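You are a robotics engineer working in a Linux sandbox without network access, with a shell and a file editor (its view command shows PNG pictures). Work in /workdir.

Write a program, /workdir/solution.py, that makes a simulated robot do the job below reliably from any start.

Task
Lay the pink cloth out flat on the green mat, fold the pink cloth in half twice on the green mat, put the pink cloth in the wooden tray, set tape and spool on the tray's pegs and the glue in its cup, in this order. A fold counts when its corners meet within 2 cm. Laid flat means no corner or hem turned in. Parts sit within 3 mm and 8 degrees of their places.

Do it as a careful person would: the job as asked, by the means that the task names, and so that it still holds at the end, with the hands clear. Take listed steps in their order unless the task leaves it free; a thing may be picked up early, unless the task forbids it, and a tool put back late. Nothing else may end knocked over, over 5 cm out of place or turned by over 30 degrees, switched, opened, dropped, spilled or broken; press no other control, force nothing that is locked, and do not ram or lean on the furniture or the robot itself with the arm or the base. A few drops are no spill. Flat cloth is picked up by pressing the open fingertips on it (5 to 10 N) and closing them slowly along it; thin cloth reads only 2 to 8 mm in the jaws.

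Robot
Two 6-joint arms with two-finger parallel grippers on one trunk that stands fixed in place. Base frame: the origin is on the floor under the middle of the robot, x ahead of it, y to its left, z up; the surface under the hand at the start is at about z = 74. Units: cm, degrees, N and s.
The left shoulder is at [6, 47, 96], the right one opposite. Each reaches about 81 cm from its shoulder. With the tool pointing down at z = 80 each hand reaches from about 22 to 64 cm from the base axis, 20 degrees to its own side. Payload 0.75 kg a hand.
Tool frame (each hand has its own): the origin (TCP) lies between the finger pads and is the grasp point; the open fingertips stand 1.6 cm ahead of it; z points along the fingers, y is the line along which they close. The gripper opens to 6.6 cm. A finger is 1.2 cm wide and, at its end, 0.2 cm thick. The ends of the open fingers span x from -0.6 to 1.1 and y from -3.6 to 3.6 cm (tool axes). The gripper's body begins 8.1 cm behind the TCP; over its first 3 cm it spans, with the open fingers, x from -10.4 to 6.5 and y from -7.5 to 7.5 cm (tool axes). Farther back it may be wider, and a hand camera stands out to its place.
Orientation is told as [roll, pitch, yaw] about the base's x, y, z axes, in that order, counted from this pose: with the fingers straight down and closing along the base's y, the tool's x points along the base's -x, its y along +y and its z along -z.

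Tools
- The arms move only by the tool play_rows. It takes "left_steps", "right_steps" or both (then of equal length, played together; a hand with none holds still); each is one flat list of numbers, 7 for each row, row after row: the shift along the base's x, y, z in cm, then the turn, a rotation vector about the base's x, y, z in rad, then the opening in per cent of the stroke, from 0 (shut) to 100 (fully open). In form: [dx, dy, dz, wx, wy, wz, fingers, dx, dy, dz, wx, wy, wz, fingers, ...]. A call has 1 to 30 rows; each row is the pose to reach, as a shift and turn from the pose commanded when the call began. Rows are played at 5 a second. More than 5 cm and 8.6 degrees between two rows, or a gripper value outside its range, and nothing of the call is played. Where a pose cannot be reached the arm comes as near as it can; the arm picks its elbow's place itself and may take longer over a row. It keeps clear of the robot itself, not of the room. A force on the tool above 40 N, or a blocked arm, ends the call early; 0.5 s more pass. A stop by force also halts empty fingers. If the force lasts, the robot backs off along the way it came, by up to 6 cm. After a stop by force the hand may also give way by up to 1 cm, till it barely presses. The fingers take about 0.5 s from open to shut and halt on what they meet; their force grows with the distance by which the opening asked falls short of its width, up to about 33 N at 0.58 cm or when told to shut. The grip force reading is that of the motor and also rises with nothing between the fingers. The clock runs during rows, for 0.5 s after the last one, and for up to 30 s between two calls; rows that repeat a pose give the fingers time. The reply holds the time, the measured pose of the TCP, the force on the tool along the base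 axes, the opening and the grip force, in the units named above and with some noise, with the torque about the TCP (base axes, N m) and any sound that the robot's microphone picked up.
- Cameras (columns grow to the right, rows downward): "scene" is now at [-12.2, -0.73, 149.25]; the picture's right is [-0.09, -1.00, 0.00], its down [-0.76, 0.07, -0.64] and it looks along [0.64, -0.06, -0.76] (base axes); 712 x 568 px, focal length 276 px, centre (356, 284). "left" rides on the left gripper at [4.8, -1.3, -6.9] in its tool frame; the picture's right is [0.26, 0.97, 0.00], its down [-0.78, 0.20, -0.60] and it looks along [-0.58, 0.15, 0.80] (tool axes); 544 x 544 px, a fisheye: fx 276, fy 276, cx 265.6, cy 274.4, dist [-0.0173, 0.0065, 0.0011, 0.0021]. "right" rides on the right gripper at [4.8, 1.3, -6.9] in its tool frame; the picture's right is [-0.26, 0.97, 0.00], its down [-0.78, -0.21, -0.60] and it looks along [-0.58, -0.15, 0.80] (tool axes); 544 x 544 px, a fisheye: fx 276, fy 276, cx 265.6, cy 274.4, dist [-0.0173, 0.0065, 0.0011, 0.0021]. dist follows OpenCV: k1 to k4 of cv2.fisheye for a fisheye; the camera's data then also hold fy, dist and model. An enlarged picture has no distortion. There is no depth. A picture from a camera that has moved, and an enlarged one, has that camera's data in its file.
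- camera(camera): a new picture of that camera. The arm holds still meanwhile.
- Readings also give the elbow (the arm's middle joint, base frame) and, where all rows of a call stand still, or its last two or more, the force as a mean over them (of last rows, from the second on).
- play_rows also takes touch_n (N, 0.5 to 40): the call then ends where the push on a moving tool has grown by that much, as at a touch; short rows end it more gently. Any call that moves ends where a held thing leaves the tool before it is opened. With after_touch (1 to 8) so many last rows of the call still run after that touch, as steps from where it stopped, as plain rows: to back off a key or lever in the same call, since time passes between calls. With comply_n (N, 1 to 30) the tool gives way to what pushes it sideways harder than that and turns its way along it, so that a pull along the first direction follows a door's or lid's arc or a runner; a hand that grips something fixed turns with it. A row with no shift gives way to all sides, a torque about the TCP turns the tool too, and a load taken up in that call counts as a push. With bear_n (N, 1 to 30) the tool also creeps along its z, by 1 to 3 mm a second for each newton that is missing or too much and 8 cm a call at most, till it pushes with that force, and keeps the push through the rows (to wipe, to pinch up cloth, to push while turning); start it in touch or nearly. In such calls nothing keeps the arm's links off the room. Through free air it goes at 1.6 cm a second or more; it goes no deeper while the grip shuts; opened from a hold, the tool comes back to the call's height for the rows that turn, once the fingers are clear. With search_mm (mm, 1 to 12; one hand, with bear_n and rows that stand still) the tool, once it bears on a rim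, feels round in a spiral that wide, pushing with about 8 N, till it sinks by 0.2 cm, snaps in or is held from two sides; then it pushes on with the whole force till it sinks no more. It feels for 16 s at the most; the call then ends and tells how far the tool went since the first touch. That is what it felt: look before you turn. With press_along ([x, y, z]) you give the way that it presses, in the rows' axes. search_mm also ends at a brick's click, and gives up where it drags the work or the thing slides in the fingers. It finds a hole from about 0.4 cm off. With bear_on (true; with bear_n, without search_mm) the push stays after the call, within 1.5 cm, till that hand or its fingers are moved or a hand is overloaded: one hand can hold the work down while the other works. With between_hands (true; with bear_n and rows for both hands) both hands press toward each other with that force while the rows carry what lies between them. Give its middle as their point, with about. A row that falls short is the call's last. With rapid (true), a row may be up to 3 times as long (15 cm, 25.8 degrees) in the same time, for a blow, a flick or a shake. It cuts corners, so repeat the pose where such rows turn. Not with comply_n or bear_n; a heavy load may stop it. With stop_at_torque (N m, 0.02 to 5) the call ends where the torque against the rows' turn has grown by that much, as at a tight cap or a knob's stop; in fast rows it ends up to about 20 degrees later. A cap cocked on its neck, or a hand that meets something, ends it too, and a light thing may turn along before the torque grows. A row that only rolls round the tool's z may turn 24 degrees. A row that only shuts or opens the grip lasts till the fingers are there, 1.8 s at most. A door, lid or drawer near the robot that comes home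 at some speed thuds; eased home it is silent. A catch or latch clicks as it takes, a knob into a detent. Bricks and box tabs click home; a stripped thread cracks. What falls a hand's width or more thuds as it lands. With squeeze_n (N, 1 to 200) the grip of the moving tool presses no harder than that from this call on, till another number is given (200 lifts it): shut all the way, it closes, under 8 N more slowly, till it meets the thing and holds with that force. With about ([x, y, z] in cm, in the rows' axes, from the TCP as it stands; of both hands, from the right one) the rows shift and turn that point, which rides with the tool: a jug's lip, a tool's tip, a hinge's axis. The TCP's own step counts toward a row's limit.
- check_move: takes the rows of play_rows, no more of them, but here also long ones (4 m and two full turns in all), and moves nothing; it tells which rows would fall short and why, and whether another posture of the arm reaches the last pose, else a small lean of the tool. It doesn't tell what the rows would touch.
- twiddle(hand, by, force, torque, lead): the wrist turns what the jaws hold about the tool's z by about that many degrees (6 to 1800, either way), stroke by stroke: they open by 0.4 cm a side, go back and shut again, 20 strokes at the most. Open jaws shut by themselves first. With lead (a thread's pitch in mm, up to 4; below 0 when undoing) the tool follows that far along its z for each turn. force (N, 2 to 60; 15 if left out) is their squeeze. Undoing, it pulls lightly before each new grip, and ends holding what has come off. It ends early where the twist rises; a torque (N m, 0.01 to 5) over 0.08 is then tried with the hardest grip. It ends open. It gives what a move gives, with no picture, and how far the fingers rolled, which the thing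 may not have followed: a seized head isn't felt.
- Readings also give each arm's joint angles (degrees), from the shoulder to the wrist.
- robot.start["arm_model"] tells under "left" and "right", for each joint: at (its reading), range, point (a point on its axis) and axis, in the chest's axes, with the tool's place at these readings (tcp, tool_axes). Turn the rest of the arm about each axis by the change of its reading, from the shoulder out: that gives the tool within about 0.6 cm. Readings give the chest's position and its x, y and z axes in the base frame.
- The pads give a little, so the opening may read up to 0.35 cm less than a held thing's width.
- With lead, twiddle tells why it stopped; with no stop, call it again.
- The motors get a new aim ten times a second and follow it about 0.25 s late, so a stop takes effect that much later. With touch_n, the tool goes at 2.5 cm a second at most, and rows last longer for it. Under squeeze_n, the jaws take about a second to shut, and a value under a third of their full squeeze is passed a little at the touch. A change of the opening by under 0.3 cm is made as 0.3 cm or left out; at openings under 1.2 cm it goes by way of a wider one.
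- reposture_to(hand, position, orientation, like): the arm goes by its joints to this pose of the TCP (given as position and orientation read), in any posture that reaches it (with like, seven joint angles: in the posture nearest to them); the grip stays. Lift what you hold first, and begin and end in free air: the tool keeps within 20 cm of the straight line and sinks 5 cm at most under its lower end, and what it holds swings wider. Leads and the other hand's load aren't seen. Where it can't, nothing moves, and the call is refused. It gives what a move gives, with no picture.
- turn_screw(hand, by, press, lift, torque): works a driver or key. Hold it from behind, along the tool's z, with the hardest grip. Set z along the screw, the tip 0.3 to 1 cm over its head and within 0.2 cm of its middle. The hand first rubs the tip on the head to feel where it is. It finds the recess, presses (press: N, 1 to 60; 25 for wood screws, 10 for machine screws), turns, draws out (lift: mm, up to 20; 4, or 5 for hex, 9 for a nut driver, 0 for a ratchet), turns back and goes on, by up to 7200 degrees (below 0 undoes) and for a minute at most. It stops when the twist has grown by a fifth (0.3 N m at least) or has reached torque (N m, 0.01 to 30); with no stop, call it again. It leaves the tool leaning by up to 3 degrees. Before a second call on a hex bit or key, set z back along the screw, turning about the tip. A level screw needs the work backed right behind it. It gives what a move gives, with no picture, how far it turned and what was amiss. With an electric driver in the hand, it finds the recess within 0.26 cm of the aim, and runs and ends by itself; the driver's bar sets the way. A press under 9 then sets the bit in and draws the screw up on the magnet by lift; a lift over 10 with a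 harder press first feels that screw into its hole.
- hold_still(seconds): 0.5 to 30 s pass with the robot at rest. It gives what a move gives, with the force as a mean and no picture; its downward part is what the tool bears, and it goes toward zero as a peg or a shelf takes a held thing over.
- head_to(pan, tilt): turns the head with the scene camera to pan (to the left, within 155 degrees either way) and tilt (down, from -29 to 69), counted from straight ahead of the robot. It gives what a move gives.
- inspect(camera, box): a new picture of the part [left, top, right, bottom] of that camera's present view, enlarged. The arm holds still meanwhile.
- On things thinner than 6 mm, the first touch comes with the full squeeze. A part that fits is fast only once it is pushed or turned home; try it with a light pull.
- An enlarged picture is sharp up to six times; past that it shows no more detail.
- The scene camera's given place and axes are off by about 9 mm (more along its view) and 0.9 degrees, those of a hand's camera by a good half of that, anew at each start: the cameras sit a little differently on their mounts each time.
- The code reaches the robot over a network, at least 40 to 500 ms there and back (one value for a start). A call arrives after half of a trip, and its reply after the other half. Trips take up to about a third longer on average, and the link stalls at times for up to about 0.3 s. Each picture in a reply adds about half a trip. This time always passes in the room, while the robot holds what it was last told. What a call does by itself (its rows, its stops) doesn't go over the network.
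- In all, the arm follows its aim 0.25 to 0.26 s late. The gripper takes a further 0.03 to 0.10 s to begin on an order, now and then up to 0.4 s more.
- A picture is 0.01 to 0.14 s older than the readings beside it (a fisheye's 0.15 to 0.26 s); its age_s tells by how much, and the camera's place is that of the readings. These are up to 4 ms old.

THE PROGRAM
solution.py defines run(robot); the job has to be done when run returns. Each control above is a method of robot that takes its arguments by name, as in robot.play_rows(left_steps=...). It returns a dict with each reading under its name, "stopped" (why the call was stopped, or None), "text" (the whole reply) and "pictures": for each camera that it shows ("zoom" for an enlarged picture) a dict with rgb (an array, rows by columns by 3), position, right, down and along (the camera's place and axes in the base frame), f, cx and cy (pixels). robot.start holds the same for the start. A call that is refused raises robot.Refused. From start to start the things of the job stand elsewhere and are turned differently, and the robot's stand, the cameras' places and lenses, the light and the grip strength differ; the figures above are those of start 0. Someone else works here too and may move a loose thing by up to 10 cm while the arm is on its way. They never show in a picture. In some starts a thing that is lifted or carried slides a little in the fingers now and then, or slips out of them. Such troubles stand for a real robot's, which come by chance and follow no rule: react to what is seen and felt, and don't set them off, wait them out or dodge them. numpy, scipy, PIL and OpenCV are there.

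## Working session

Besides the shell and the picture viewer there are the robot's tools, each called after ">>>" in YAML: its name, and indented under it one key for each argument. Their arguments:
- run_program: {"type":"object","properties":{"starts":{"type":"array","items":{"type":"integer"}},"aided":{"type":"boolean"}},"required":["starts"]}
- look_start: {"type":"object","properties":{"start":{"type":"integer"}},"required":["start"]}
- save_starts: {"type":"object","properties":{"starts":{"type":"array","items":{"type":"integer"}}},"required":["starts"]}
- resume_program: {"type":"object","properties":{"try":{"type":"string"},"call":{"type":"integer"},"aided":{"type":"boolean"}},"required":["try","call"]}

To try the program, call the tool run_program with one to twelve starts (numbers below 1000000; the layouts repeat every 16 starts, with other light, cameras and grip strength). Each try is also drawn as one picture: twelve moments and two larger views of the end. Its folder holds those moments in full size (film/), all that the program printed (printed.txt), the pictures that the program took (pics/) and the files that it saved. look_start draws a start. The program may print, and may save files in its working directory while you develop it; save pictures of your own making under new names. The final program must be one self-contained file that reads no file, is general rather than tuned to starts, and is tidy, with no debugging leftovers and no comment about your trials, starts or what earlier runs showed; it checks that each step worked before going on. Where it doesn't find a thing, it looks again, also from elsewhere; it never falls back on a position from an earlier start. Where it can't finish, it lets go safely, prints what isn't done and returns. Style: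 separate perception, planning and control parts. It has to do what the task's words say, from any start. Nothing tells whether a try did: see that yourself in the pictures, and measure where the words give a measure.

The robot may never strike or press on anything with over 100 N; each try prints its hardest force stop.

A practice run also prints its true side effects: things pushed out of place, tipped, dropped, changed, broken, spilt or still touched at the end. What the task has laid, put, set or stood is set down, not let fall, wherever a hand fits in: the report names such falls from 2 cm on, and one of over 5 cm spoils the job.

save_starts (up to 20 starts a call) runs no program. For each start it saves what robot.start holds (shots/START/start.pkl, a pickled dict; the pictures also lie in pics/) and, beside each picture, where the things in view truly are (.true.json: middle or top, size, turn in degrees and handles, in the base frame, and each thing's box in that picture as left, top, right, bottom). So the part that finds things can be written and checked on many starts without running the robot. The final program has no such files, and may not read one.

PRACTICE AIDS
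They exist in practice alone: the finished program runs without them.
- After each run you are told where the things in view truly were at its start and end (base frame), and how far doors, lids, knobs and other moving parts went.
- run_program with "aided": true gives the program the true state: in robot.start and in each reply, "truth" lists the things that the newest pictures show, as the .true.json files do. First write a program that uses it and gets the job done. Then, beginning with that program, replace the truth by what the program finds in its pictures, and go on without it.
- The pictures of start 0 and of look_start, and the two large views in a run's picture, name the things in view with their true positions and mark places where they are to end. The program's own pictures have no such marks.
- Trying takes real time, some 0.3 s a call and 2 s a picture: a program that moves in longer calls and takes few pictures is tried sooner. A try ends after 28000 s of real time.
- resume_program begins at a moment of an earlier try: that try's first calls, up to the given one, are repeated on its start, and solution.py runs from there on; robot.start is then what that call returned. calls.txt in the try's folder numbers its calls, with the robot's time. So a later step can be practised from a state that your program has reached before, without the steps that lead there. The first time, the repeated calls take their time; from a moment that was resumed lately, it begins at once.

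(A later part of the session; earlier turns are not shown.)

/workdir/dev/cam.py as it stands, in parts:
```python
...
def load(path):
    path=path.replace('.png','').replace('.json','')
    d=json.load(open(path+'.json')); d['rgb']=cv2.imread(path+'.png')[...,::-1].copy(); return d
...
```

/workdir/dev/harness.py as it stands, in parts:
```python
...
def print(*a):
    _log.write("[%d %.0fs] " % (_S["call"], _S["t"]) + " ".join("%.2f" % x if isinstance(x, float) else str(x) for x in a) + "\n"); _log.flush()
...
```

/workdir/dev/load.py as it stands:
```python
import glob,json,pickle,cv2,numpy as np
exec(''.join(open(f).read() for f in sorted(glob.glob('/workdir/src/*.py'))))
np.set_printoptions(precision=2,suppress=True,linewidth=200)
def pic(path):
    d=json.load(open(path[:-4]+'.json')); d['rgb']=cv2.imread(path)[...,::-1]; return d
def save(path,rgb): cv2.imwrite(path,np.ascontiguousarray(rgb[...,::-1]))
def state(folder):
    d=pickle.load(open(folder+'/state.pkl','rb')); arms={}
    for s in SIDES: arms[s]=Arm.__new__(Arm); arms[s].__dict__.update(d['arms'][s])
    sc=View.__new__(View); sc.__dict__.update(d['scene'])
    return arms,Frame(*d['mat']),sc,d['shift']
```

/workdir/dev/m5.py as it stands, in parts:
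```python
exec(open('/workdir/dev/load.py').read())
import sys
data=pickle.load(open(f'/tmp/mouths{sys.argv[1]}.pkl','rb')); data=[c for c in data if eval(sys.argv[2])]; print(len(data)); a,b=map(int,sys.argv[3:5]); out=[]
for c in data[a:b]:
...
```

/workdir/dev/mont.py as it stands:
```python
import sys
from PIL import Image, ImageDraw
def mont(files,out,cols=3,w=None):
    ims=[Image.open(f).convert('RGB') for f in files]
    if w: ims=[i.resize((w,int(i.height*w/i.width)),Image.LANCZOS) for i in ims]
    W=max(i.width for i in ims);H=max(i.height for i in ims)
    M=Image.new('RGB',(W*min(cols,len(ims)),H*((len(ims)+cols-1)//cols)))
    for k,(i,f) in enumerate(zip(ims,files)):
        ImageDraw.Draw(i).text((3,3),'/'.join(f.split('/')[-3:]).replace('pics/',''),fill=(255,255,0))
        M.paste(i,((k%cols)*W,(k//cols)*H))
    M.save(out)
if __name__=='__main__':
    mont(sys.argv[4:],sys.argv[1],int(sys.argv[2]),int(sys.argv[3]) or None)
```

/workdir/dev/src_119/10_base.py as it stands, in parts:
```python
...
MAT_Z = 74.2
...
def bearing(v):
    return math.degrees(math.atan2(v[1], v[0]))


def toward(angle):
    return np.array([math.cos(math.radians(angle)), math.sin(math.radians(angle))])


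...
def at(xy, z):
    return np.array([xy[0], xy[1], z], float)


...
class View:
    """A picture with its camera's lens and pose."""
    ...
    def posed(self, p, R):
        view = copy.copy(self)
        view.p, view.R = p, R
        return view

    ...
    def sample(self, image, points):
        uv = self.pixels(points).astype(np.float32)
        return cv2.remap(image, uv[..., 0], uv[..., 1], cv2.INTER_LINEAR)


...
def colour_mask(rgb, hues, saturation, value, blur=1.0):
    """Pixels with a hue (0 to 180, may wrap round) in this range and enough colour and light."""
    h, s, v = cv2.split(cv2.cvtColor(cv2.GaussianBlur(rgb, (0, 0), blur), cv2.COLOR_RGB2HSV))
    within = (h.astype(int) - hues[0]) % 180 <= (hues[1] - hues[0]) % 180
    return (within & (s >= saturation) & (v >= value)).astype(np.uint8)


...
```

View /tmp/m.png

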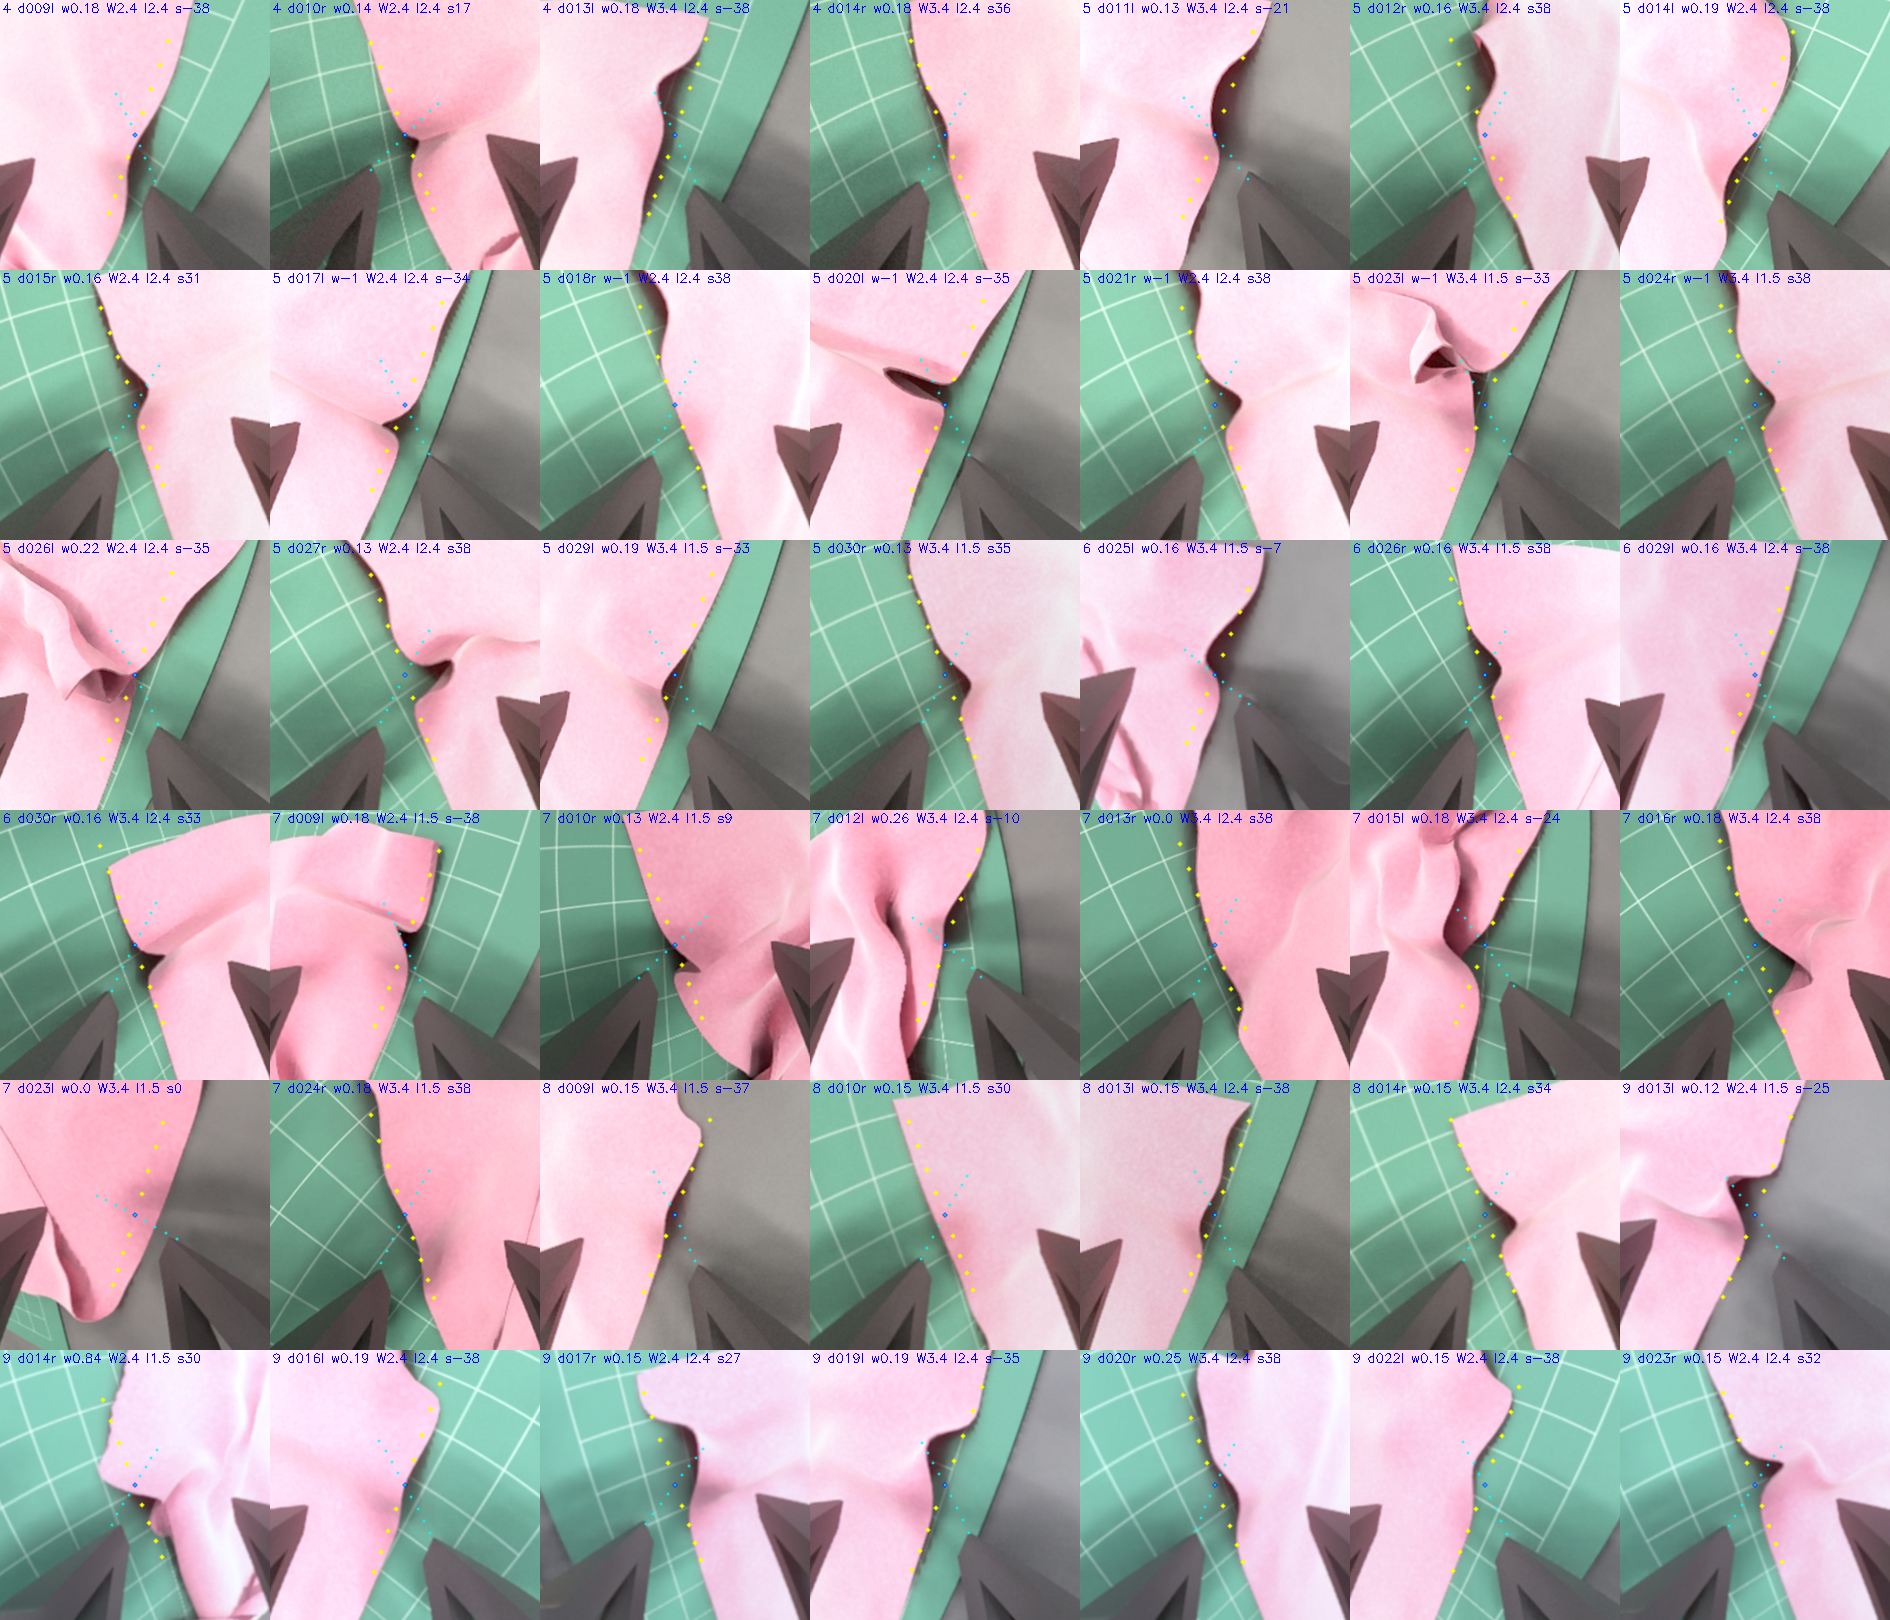

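```bash
cd /workdir; python3 dev/slides.py 119; python3 dev/slides.py 119 "r['stage'] in ('lay_from_end','fold_once')" | grep -v "^(" | sort -k1,1n | cut -c1-130 | head -100
```

```text
('SKIM', -0.15) 81 stop 0.21 hard 0.07 miss 0.10 z [0.07 0.18 0.26]
('SKIM', 0.1) 100 stop 0.09 hard 0.02 miss 0.11 z [0.08 0.21 0.3 ]
('ARCH_BERTH', 5.5) 90 stop 0.19 hard 0.04 miss 0.09 z [0.07 0.2  0.28]
('ARCH_BERTH', 8.0) 91 stop 0.10 hard 0.04 miss 0.12 z [0.08 0.19 0.32]
('ARCH_INSET', 1.5) 89 stop 0.13 hard 0.06 miss 0.12 z [0.08 0.19 0.29]
('ARCH_INSET', 2.4) 92 stop 0.15 hard 0.03 miss 0.09 z [0.07 0.19 0.3 ]
('ARCH_WIDTH', 2.4) 85 stop 0.09 hard 0.05 miss 0.06 z [0.08 0.2  0.31]
('ARCH_WIDTH', 3.4) 96 stop 0.19 hard 0.04 miss 0.14 z [0.07 0.19 0.28]
(0, 20, -0.15) 14 stop 0.29 hard 0.14 miss 0.08 z [-0.02  0.08  0.14]
(0, 20, 0) 3 stop 1.00 hard 1.00 miss nan z [0. 0. 0.]
(0, 20, 0.1) 11 stop 0.18 hard 0.09 miss 0.10 z [0.06 0.15 0.17]
(20, 35, -0.15) 6 stop 0.50 hard 0.17 miss 0.20 z [0.17 0.17 0.18]
(20, 35, 0) 1 stop 1.00 hard 1.00 miss nan z [0. 0. 0.]
(20, 35, 0.1) 10 stop 0.20 hard 0.10 miss 0.11 z [0.07 0.14 0.18]
(35, 50, -0.15) 26 stop 0.35 hard 0.00 miss 0.04 z [0.14 0.21 0.26]
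(35, 50, 0.1) 28 stop 0.18 hard 0.00 miss 0.11 z [0.17 0.26 0.34]
(50, 70, -0.15) 20 stop 0.05 hard 0.15 miss 0.00 z [0.13 0.23 0.3 ]
(50, 70, 0) 1 stop 0.00 hard 0.00 miss nan z [0. 0. 0.]
(50, 70, 0.1) 32 stop 0.00 hard 0.00 miss 0.06 z [0.12 0.22 0.3 ]
(70, 100, -0.15) 9 stop 0.00 hard 0.00 miss 0.11 z [0.11 0.18 0.23]
(70, 100, 0.1) 15 stop 0.00 hard 0.00 miss 0.27 z [0.02 0.22 0.28]
(100, 180, -0.15) 6 stop 0.00 hard 0.00 miss 0.50 z [0.12 0.17 0.21]
(100, 180, 0.1) 4 stop 0.00 hard 0.00 miss 0.00 z [0.13 0.18 0.2 ]
4 d009l lay_from_end B-45/4 off -48 r 53 slant -38 [0.58 0.71 0.26] [ 6.1 -1.1 -3.8] 0.1   0.18
4 d010r lay_from_end B+36/10 off 69 r 52 slant 17 [ 0.09 -0.    0.1 ] [ 7.2  2.5 -2.6] 0.1   0.14
4 d013l fold_once B-45/1 off -41 r 43 slant -38 [0.39 0.37 0.24] [ 2.6 -0.9 -2.5] 0.1   0.18
4 d014r fold_once B+45/2 off 51 r 41 slant 36 [ 0.09 -0.2   0.26] [ 5.9  1.6 -5.4] 0.1   0.18
5 d011l lay_from_end B-45/-7 off -64 r 47 slant -21 [0.52 0.41 0.19] [ 5.7 -2.3 -3.4] -0.15   0.13
5 d012r lay_from_end B+45/-6 off 43 r 52 slant 38 [ 0.88 -0.64  0.13] [ 6.3 -1.3  0.3] -0.15   0.16
5 d014l lay_from_end B-45/5 off -40 r 46 slant -38 [1.7  2.14 0.24] [-3.7  1.1  3.1] 0.1 STOP  0.19
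5 d015r lay_from_end B+45/4 off 55 r 42 slant 31 [ 0.69 -0.94  0.13] [1.1 1.7 0.4] 0.1   0.16
5 d017l lay_from_end  off -52 r 45 slant -34 [1.58 1.9  0.02] [ 4.2 10.   2.7] -0.15  HARD -1
5 d018r lay_from_end  off 47 r 44 slant 38 [ 0.57 -0.37  0.16] [ 4.9  0.9 -3.3] -0.15   -1
5 d020l lay_from_end  off -52 r 46 slant -35 [1.71 1.95 0.12] [5.1 9.4 2.4] -0.15  HARD -1
5 d021r lay_from_end  off 46 r 44 slant 38 [0.22 0.13 0.15] [ 3.4  1.3 -2.2] -0.15   -1
5 d023l lay_from_end  off -54 r 47 slant -33 [1.61 2.1  0.04] [ 0.9 -1.4 -0.4] -0.15  HARD -1
5 d024r lay_from_end  off 42 r 44 slant 38 [ 1.89 -2.12  0.13] [ 2.5  1.4 -0.7] -0.15 STOP  -1
5 d026l lay_from_end B-45/-2 off -51 r 47 slant -35 [0.19 0.11 0.22] [ 4.6 -1.9 -3.9] 0.1   0.22
5 d027r lay_from_end B+36/-7 off 39 r 43 slant 38 [0.21 0.12 0.16] [-4.2 -3.9  4. ] 0.1   0.13
5 d029l lay_from_end B-45/-2 off -53 r 48 slant -33 [0.21 0.08 0.22] [ 5.3 -1.9 -4. ] 0.1   0.19
5 d030r lay_from_end B+45/0 off 51 r 46 slant 35 [0.03 0.08 0.13] [ 7.3  1.  -5.7] 0.1   0.13
6 d025l lay_from_end B-45/-17 off -79 r 54 slant -7 [1.23 2.08 0.35] [-5.   0.1  0.8] -0.15   0.16
6 d026r lay_from_end B+45/-7 off 42 r 53 slant 38 [ 1.73 -2.24  0.22] [ 1.1  1.2 -0.5] -0.15 STOP  0.16
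6 d029l fold_once B-45/1 off -40 r 47 slant -38 [1.89 2.18 0.32] [-0.9 -0.4  0.5] 0.1 STOP  0.16
6 d030r fold_once B+45/1 off 54 r 38 slant 33 [ 0.89 -1.48  0.24] [-1.5  1.9 -0.1] 0.1   0.16
7 d009l lay_from_end B-45/0 off -47 r 53 slant -38 [0.75 0.8  0.22] [7.2 9.4 8.1] -0.15   0.18
7 d010r lay_from_end B+45/22 off 76 r 55 slant 9 [ 1.38 -1.52  0.23] [ 8.6 -3.8  2.5] -0.15   0.13
7 d012l lay_from_end B-45/-31 off -75 r 49 slant -10 [0.51 0.32 0.22] [ 7.2 -1.9 -2.6] 0.1   0.26
7 d013r lay_from_end B+45/-2 off 49 r 45 slant 38 [ 0.41 -0.27  0.24] [ 4.2  0.8 -4.6] 0.1   0.0
7 d015l lay_from_end B-45/-18 off -62 r 50 slant -24 [0.53 0.38 0.21] [ 6.6 -2.8 -1.4] 0.1   0.18
7 d016r lay_from_end B+36/-9 off 39 r 45 slant 38 [ 0.64 -0.24  0.19] [-4.9 -6.5  8.3] 0.1   0.18
7 d023l lay_from_end B-36/-22 off -87 r 59 slant 0 [0.26 0.27 0.21] [-4.6  0.   2.9] 0.1   0.0
7 d024r lay_from_end B+36/-24 off 25 r 56 slant 38 [ 0.18 -0.03  0.14] [-5.7 -4.6  4.2] 0.1   0.18
8 d009l lay_from_end B-45/1 off -50 r 46 slant -37 [0.76 0.55 0.26] [ 4.9  1.5 -0.7] -0.15   0.15
8 d010r lay_from_end B+45/4 off 56 r 48 slant 30 [ 0.55 -0.43  0.23] [ 4.6  1.4 -3.2] -0.15   0.15
8 d013l fold_once B-45/-2 off -43 r 48 slant -38 [0.7  0.43 0.27] [ 6.3 -2.6 -2.2] 0.1   0.15
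8 d014r fold_once B+45/0 off 53 r 38 slant 34 [0.13 0.08 0.22] [ 4.3  1.1 -5.6] 0.1   0.15
9 d013l lay_from_end B-45/-3 off -62 r 50 slant -25 [0.24 0.2  0.25] [ 6.4 -1.6 -3.6] 0.1   0.12
9 d014r lay_from_end B+45/3 off 56 r 60 slant 30 [ 1.19 -1.39  0.32] [ 8.4 -2.8  1.7] 0.1   0.84
9 d016l lay_from_end B-36/7 off -35 r 48 slant -38 [1.67 2.29 0.25] [-1.8  3.   5. ] -0.15   0.19
9 d017r lay_from_end B+36/5 off 59 r 41 slant 27 [ 1.55 -2.27  0.29] [-0.7 -0.9  4. ] -0.15 STOP  0.15
9 d019l lay_from_end B-45/-2 off -51 r 46 slant -35 [ 0.21 -0.14  0.29] [ 3.8 -1.1 -1.3] -0.15   0.19
9 d020r lay_from_end B+45/-3 off 48 r 45 slant 38 [ 0.93 -0.63  0.34] [ 4.8 -0.9 -3.2] -0.15   0.25
9 d022l lay_from_end B-45/2 off -43 r 47 slant -38 [0.25 0.08 0.32] [ 3.6 -0.5 -1.6] 0.1   0.15
9 d023r lay_from_end B+36/1 off 55 r 43 slant 32 [ 0.19 -0.17  0.29] [ 5.   2.1 -3.8] 0.1   0.15
9 d025l lay_from_end B-45/-1 off -49 r 46 slant -37 [1.71 2.21 0.28] [ 1.6 13.5  5.4] 0.1   0.15
9 d026r lay_from_end B+45/-3 off 47 r 44 slant 38 [ 0.31 -0.11  0.32] [ 5.4  1.6 -4.4] 0.1   0.25
9 d028l lay_from_end B-36/9 off -35 r 48 slant -38 [1.42 2.74 0.26] [-1.6  1.1  4.5] -0.15 STOP  0.15
9 d029r lay_from_end B+36/3 off 55 r 41 slant 31 [ 1.65 -2.33  0.29] [-1.5 -1.9  3.6] -0.15   0.12
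10 d013l lay_from_end B-45/3 off -52 r 54 slant -34 [0.77 0.82 0.28] [ 6.7 -0.8 -0.7] 0.1   0.18
10 d014r lay_from_end B+45/17 off 75 r 60 slant 11 [ 0.49 -0.45  0.28] [14.8  3.7 -0.3] 0.1   0.11
10 d016l lay_from_end  off -34 r 47 slant -38 [1.66 2.32 0.21] [-0.9  2.1  4.8] None STOP HARD -1
10 d017r lay_from_end  off 61 r 40 slant 25 [ 1.   -1.97  0.17] [-2.2  1.4 -0.4] None   -1
10 d019l lay_from_end B-36/7 off -33 r 47 slant -38 [1.05 1.31 0.22] [ 0.9 -0.8 -0.5] 0.1 STOP  0.16
10 d020r lay_from_end B+45/6 off 61 r 41 slant 25 [ 0.32 -0.36  0.19] [-2.7  0.1  1.6] 0.1   0.18
10 d022l lay_from_end B-45/1 off -42 r 50 slant -38 [0.79 0.48 0.25] [-4.6  8.6  7.7] 0.1   0.14
10 d023r lay_from_end B+45/7 off 66 r 44 slant 20 [ 0.14 -0.15  0.18] [ 5.7  1.8 -4.1] 0.1   0.14
10 d026l fold_once B-45/0 off -42 r 49 slant -38 [1.86 1.63 0.26] [ 0.5 -0.4 -1. ] 0.1 STOP  0.18
10 d027r fold_once B+45/1 off 57 r 40 slant 29 [ 0.68 -0.81  0.19] [-0.3  1.3  0. ] 0.1   0.14
11 d007l lay_from_end B-45/14 off -15 r 55 slant -38 [0.89 2.6  0.31] [ 2.3 -1.7  0.3] -0.15 STOP  0.14
11 d008r lay_from_end B+36/15 off 95 r 60 slant 0 [ 1.02 -1.61  0.17] [14.8  3.3  0.9] -0.15   1.08
11 d010l lay_from_end B-45/-3 off -51 r 48 slant -35 [1.03 0.83 0.34] [4.8 3.5 1.5] -0.15   0.22
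11 d011r lay_from_end B+45/-4 off 46 r 43 slant 38 [ 0.22 -0.15  0.25] [ 4.2  3.  -3.7] -0.15   0.18
11 d013l lay_from_end B-45/-11 off -60 r 50 slant -25 [0.76 0.69 0.32] [7.2 9.4 6.2] 0.1   0.18
11 d014r lay_from_end B+45/-2 off 48 r 43 slant 38 [ 0.44 -0.22  0.24] [ 5.3 -0.2 -2.8] 0.1   0.14
11 d016l lay_from_end B-45/-6 off -59 r 49 slant -27 [0.34 0.24 0.29] [ 5.9 -1.4 -0.9] 0.1   0.18
11 d017r lay_from_end B+45/-5 off 44 r 45 slant 38 [ 0.23 -0.01  0.3 ] [ 1.7  0.8 -2.9] 0.1   0.18
11 d020l fold_once B-45/-1 off -49 r 47 slant -37 [0.34 0.05 0.36] [ 4.7 -0.6 -2.9] 0.1   0.14
11 d021r fold_once B+36/-1 off 48 r 42 slant 38 [0.17 0.05 0.22] [ 4.6  2.4 -3.9] 0.1   0.14
13 d011l lay_from_end B-45/9 off -42 r 50 slant -38 [1.57 1.67 0.32] [ 0.8 -1.  -0.6] 0.1 STOP  0.17
13 d012r lay_from_end B+36/11 off 67 r 50 slant 18 [ 0.42 -0.51  0.15] [-4.5  0.2  0.4] 0.1   0.13
13 d015l fold_once B-45/-1 off -47 r 45 slant -38 [ 0.16 -0.02  0.3 ] [ 3.7 -2.8 -4.2] 0.1   0.17
13 d016r fold_once B+45/-1 off 47 r 42 slant 38 [ 0.12 -0.08  0.17] [ 4.4  1.4 -5. ] 0.1   0.17
14 d017l lay_from_end B-45/-3 off -55 r 55 slant -31 [0.23 0.25 0.2 ] [ 7.9 -2.5 -3.9] 0.1   0.23
14 d018r lay_from_end B+45/15 off 73 r 56 slant 13 [ 0.95 -1.36  0.12] [11.8  1.5 -3.4] 0.1   0.16
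14 d020l lay_from_end B-45/-47 off -93 r 55 slant 0 [0.49 0.32 0.29] [11.1 -5.9 -1.6] 0.1   0.0
14 d021r lay_from_end B+36/-12 off 39 r 42 slant 38 [ 0.26 -0.11  0.26] [-3.9 -2.2  4. ] 0.1   0.0
14 d032l lay_from_end B-45/-7 off -63 r 49 slant -22 [1.   1.17 0.19] [ 6.4  0.7 -2.3] -0.15   0.16
14 d033r lay_from_end B+45/-4 off 48 r 53 slant 38 [ 1.14 -1.2   0.15] [ 7.1  1.  -3.6] -0.15   0.14
14 d036l fold_once B-45/0 off -39 r 48 slant -38 [2.05 1.75 0.19] [-2.  -0.3  1.9] -0.15 STOP  0.14
14 d037r fold_once B+45/1 off 56 r 37 slant 30 [ 1.47 -2.08  0.13] [-3.   0.1  0.7] -0.15   0.16
15 d020l lay_from_end B-45/8 off -41 r 54 slant -38 [1.87 2.27 0.23] [ 1.2 -1.2 -0.5] -0.15 STOP  0.18
15 d021r lay_from_end B+36/17 off 76 r 53 slant 9 [ 1.26 -1.82  0.12] [-2.7 -0.8  0.9] -0.15   0.18
15 d023l lay_from_end B-45/-2 off -50 r 46 slant -37 [0.29 0.14 0.26] [ 5.2 -1.8 -4.9] 0.1   0.14
15 d024r lay_from_end B+45/3 off 53 r 43 slant 33 [ 0.33 -0.26  0.22] [ 6.1  0.5 -2.9] 0.1   0.18
15 d026l lay_from_end B-45/-5 off -56 r 47 slant -30 [1.01 0.82 0.26] [ 6.8  0.7 -1.3] -0.15   0.14
15 d027r lay_from_end B+36/-4 off 45 r 44 slant 38 [-0.01 -0.16  0.19] [ 0.3  0.5 -1.5] -0.15   0.22
15 d029l lay_from_end B-45/3 off -42 r 45 slant -38 [0.28 0.01 0.25] [ 3.5 -1.2 -1.4] -0.15   0.14
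15 d030r lay_from_end B+36/4 off 56 r 43 slant 30 [0.34 0.1  0.14] [ 2.8  2.  -2.9] -0.15   0.18
15 d033l fold_once B-36/3 off -39 r 44 slant -38 [0.56 0.18 0.2 ] [-3.7  3.5  1.6] 0.1   0.18
15 d034r fold_once B+36/3 off 53 r 40 slant 33 [ 0.18 -0.14  0.19] [ 5.6  2.  -4.8] 0.1   0.22
numpy/_core/fromnumeric.py:3860: RuntimeWarning: Mean of empty slice.
  return _methods._mean(a, axis=axis, dtype=dtype,
numpy/_core/_methods.py:144: RuntimeWarning: invalid value encountered in scalar divide
  ret = ret.dtype.type(ret / rcount)
numpy/_core/fromnumeric.py:3860: RuntimeWarning: Mean of empty slice.
  return _methods._mean(a, axis=axis, dtype=dtype,
numpy/_core/_methods.py:144: RuntimeWarning: invalid value encountered in scalar divide
  ret = ret.dtype.type(ret / rcount)
```

```bash
cd /workdir; for r in $(seq 120 140); do echo -n "$r:$(ls runs/${r}_start*/ | grep -c _in_) "; done; echo; cat > dev/m6.py <<'EOF'
exec(open('/workdir/dev/load.py').read())
import sys
data=pickle.load(open(f'/tmp/mouths{sys.argv[1]}.pkl','rb')); data=[c for c in data if eval(sys.argv[2])]; print(len(data)); a,b=map(int,sys.argv[3:5]); out=[]
def find_mouth(view, edge, inward, floor):
    cell=0.05
    along=toward(bearing(inward)-90.0)
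    d,u=np.mgrid[-1.6:3.0:cell,-4.0:4.0:cell]
    P=at(edge,floor)+u[...,None]*at(along,0)+d[...,None]*at(inward,0)
    rgb=view.sample(view.rgb,P); light=cv2.GaussianBlur(rgb,(0,0),1.0).max(2).astype(np.float32)
    cloth=colour_mask(rgb,(150,8),20,90)>0
    fl=np.percentile(light[~cloth],70) if (~cloth).sum()>200 else 100
    dark=(light<0.55*fl)
    return rgb,cloth,dark,fl
for c in data[a:b]:
    v=View(pic(c['file'])).posed(*c['view'])
    rgb,cloth,dark,fl=find_mouth(v,c['edge'],c['inward'],MAT_Z)
    im=rgb.copy(); im2=rgb.copy(); im2[dark]=(255,255,0); im2[cloth]=(200,0,0)
    im=cv2.resize(np.vstack([im[::-1],im2[::-1]]),None,fx=1.4,fy=1.4)
    cv2.putText(im,f"{c['d'].split('start')[-1]} {c['name'][:4]}{c['side'][0]} w{c['w']} {fl:.0f}",(2,12),0,.42,(0,0,255),1); out.append(im)
while len(out)%8: out.append(out[0]*0)
save('/tmp/m.png',np.vstack([np.hstack(out[k:k+8]) for k in range(0,len(out),8)]))
EOF
python3 dev/m6.py 119 "c.get('ARCH_WIDTH')==2.4" 0 56
```

```text
120:0 121:0 122:0 123:0 124:0 125:0 126:0 127:0 128:0 129:0 130:0 131:0 132:0 133:0 134:0 135:0 136:0 137:0 138:0 139:0 140:0 
85
```

View /tmp/m.png

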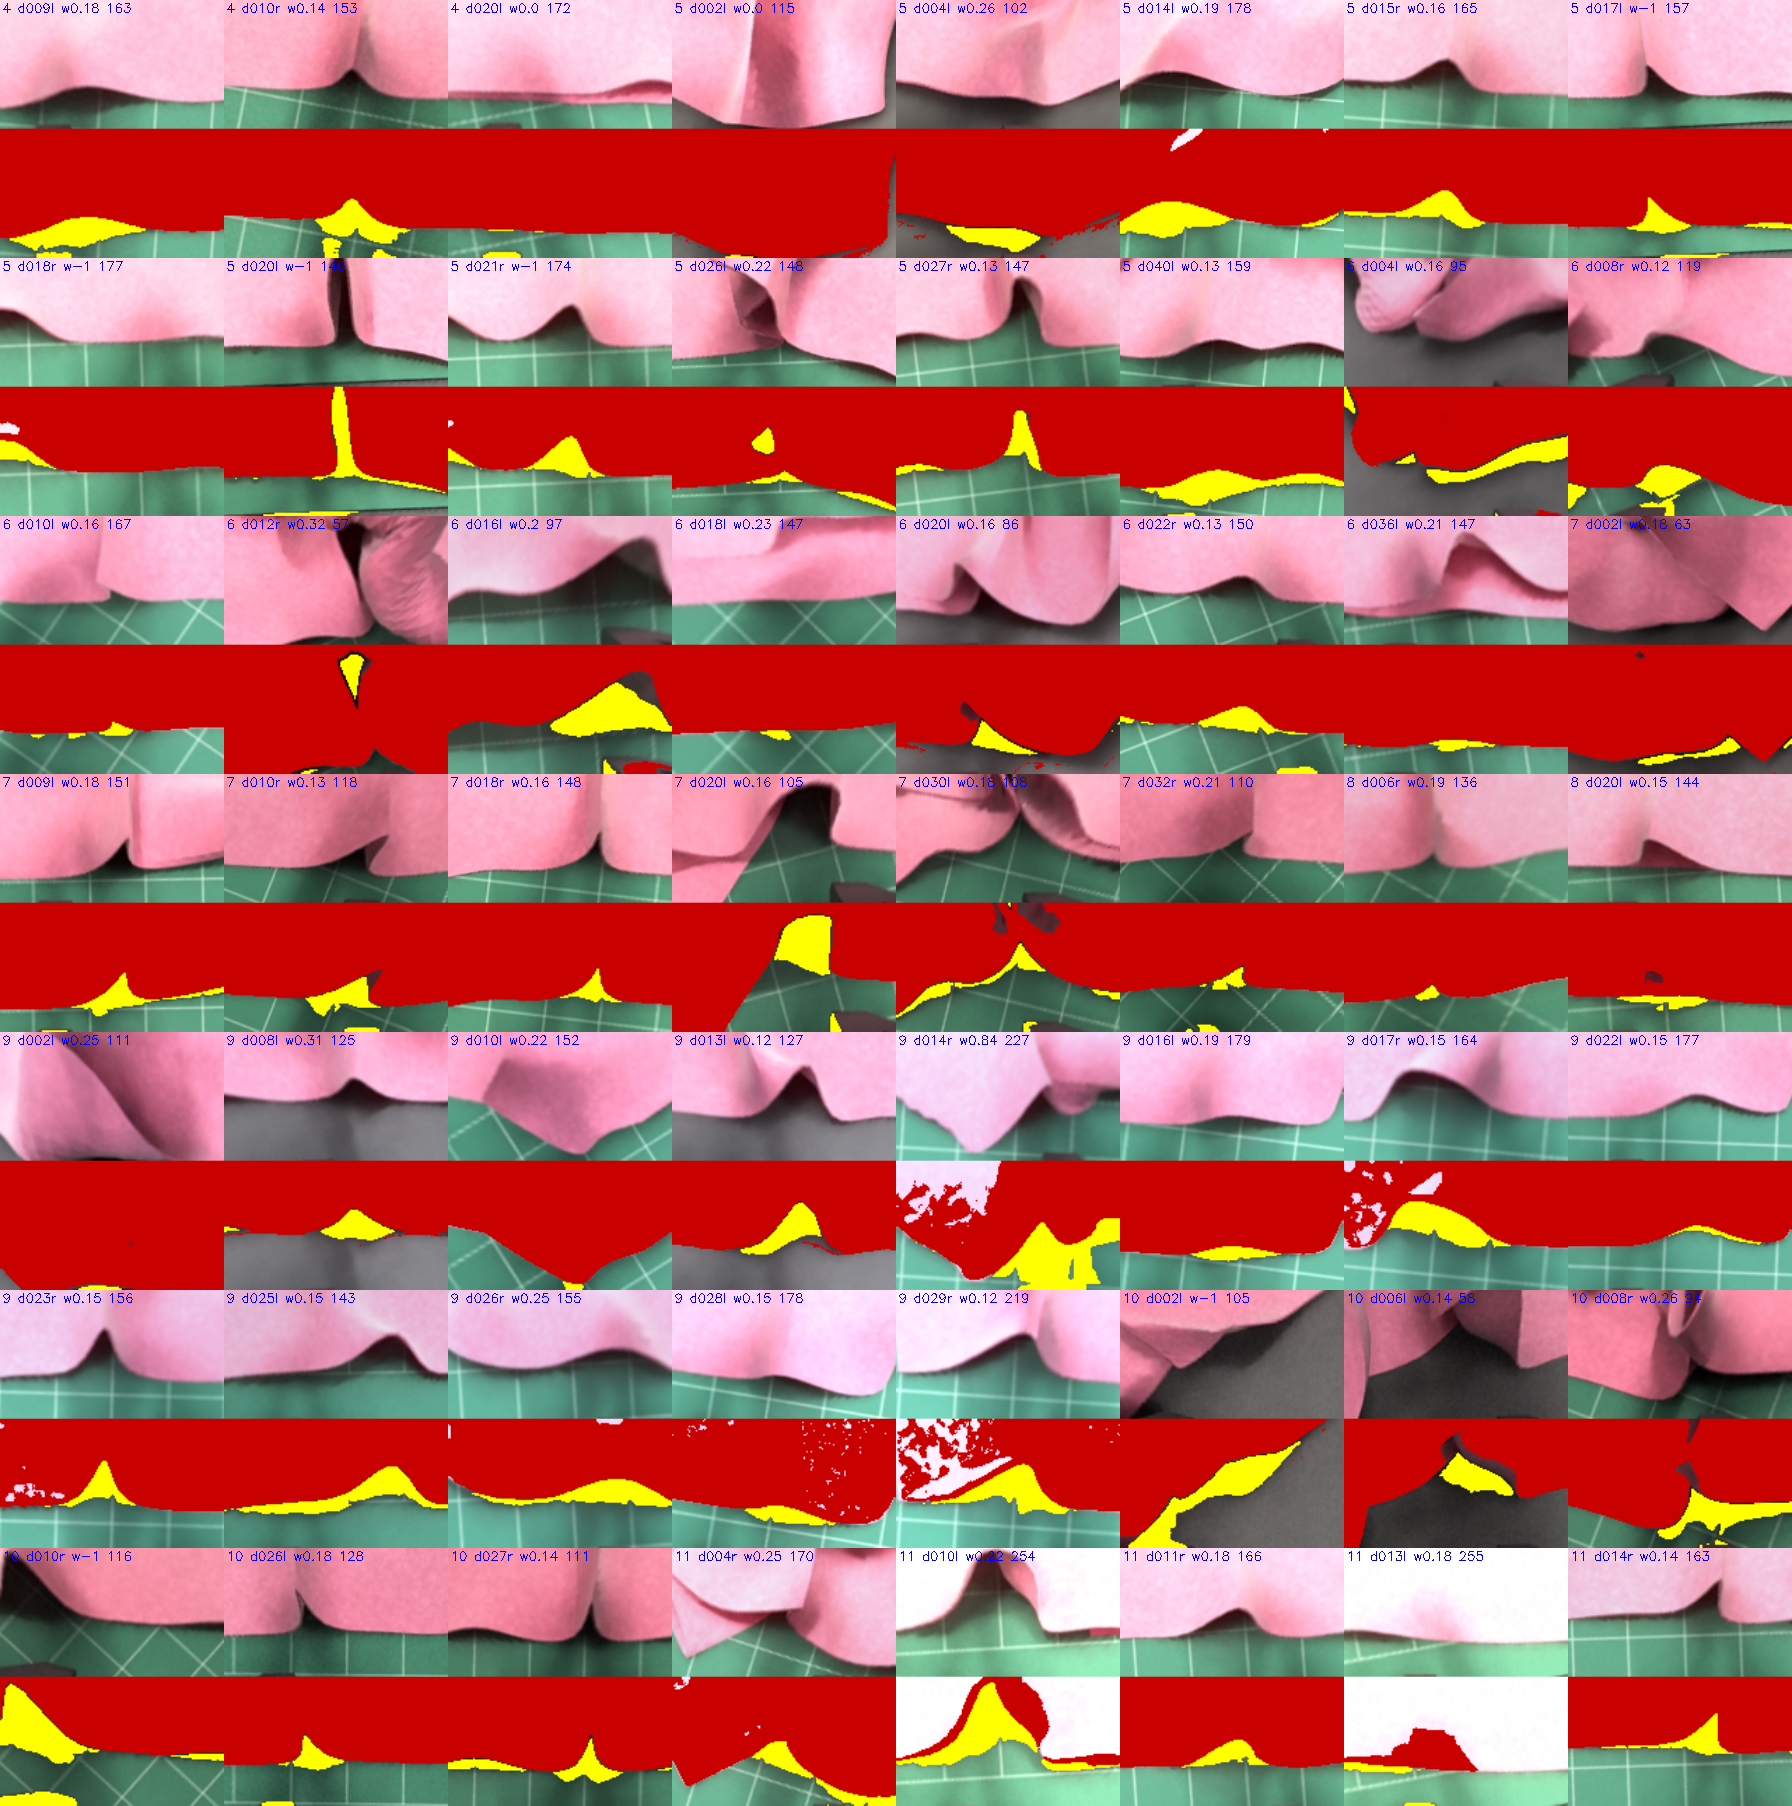

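```bash
cd /workdir; for r in $(seq 95 119); do echo -n "$r:$(ls runs/${r}_start*/ runs/0${r}_start*/ 2>/dev/null | grep -c '_in_') "; done; echo; grep -h -A3 atcorner runs/118_start*/log.txt | head -20 | cut -c1-260
```

```text
95:0 96:0 97:0 98:0 99:0 100:0 101:0 102:0 103:0 104:0 105:0 106:0 107:0 108:0 109:0 110:0 111:0 112:0 113:0 114:0 115:0 116:0 117:0 118:139 119:0 
```

```bash
cd /workdir; grep -h -E "_in_|mouth" runs/118_start4/log.txt | head -8 | cut -c1-300; python3 dev/mont.py /tmp/m.png 8 236 $(ls runs/118_start*/d*_in_*.jpg | awk 'NR%2==0' | head -56)
```

```text
[29 44s]      mouth [('l', array([38.79, 24.06, 76.36]), array([-3. ,  3.8,  1.7]))] [array([0.93, 4.12])] ['d002_mouth_l.jpg']
[31 49s]      pressed None [('l', array([39.11, 26.79, 75.68]), array([ 1.5, -5.6,  0.6]))] ['d003_in_l.jpg']
[50 89s]      mouth [('l', array([47.51, 36.  , 76.31]), array([14. , -3. , -5.7]))] [array([-3.7 , -1.43])] ['d006_mouth_l.jpg']
[52 94s]      pressed None [('l', array([44.82, 35.41, 75.66]), array([12.5,  1.3,  2.6]))] ['d007_in_l.jpg']
[68 129s]      mouth [('l', array([40.1 , 21.05, 76.3 ]), array([ 3.3, -5.2, -4.9]))] [array([3.14, 2.64])] ['d009_mouth_l.jpg']
[70 133s]      pressed None [('l', array([42.63, 22.18, 75.64]), array([-6.1, -4.8,  7.7]))] ['d010_in_l.jpg']
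[84 171s]      mouth [('r', array([48.52, -7.78, 76.51]), array([1.6, 1.3, 1.4]))] [array([0.55, 4.13])] ['d012_mouth_r.jpg']
[86 176s]      pressed None [('r', array([48.98, -4.25, 75.81]), array([-6.4, -5.9,  4.8]))] ['d013_in_r.jpg']
```

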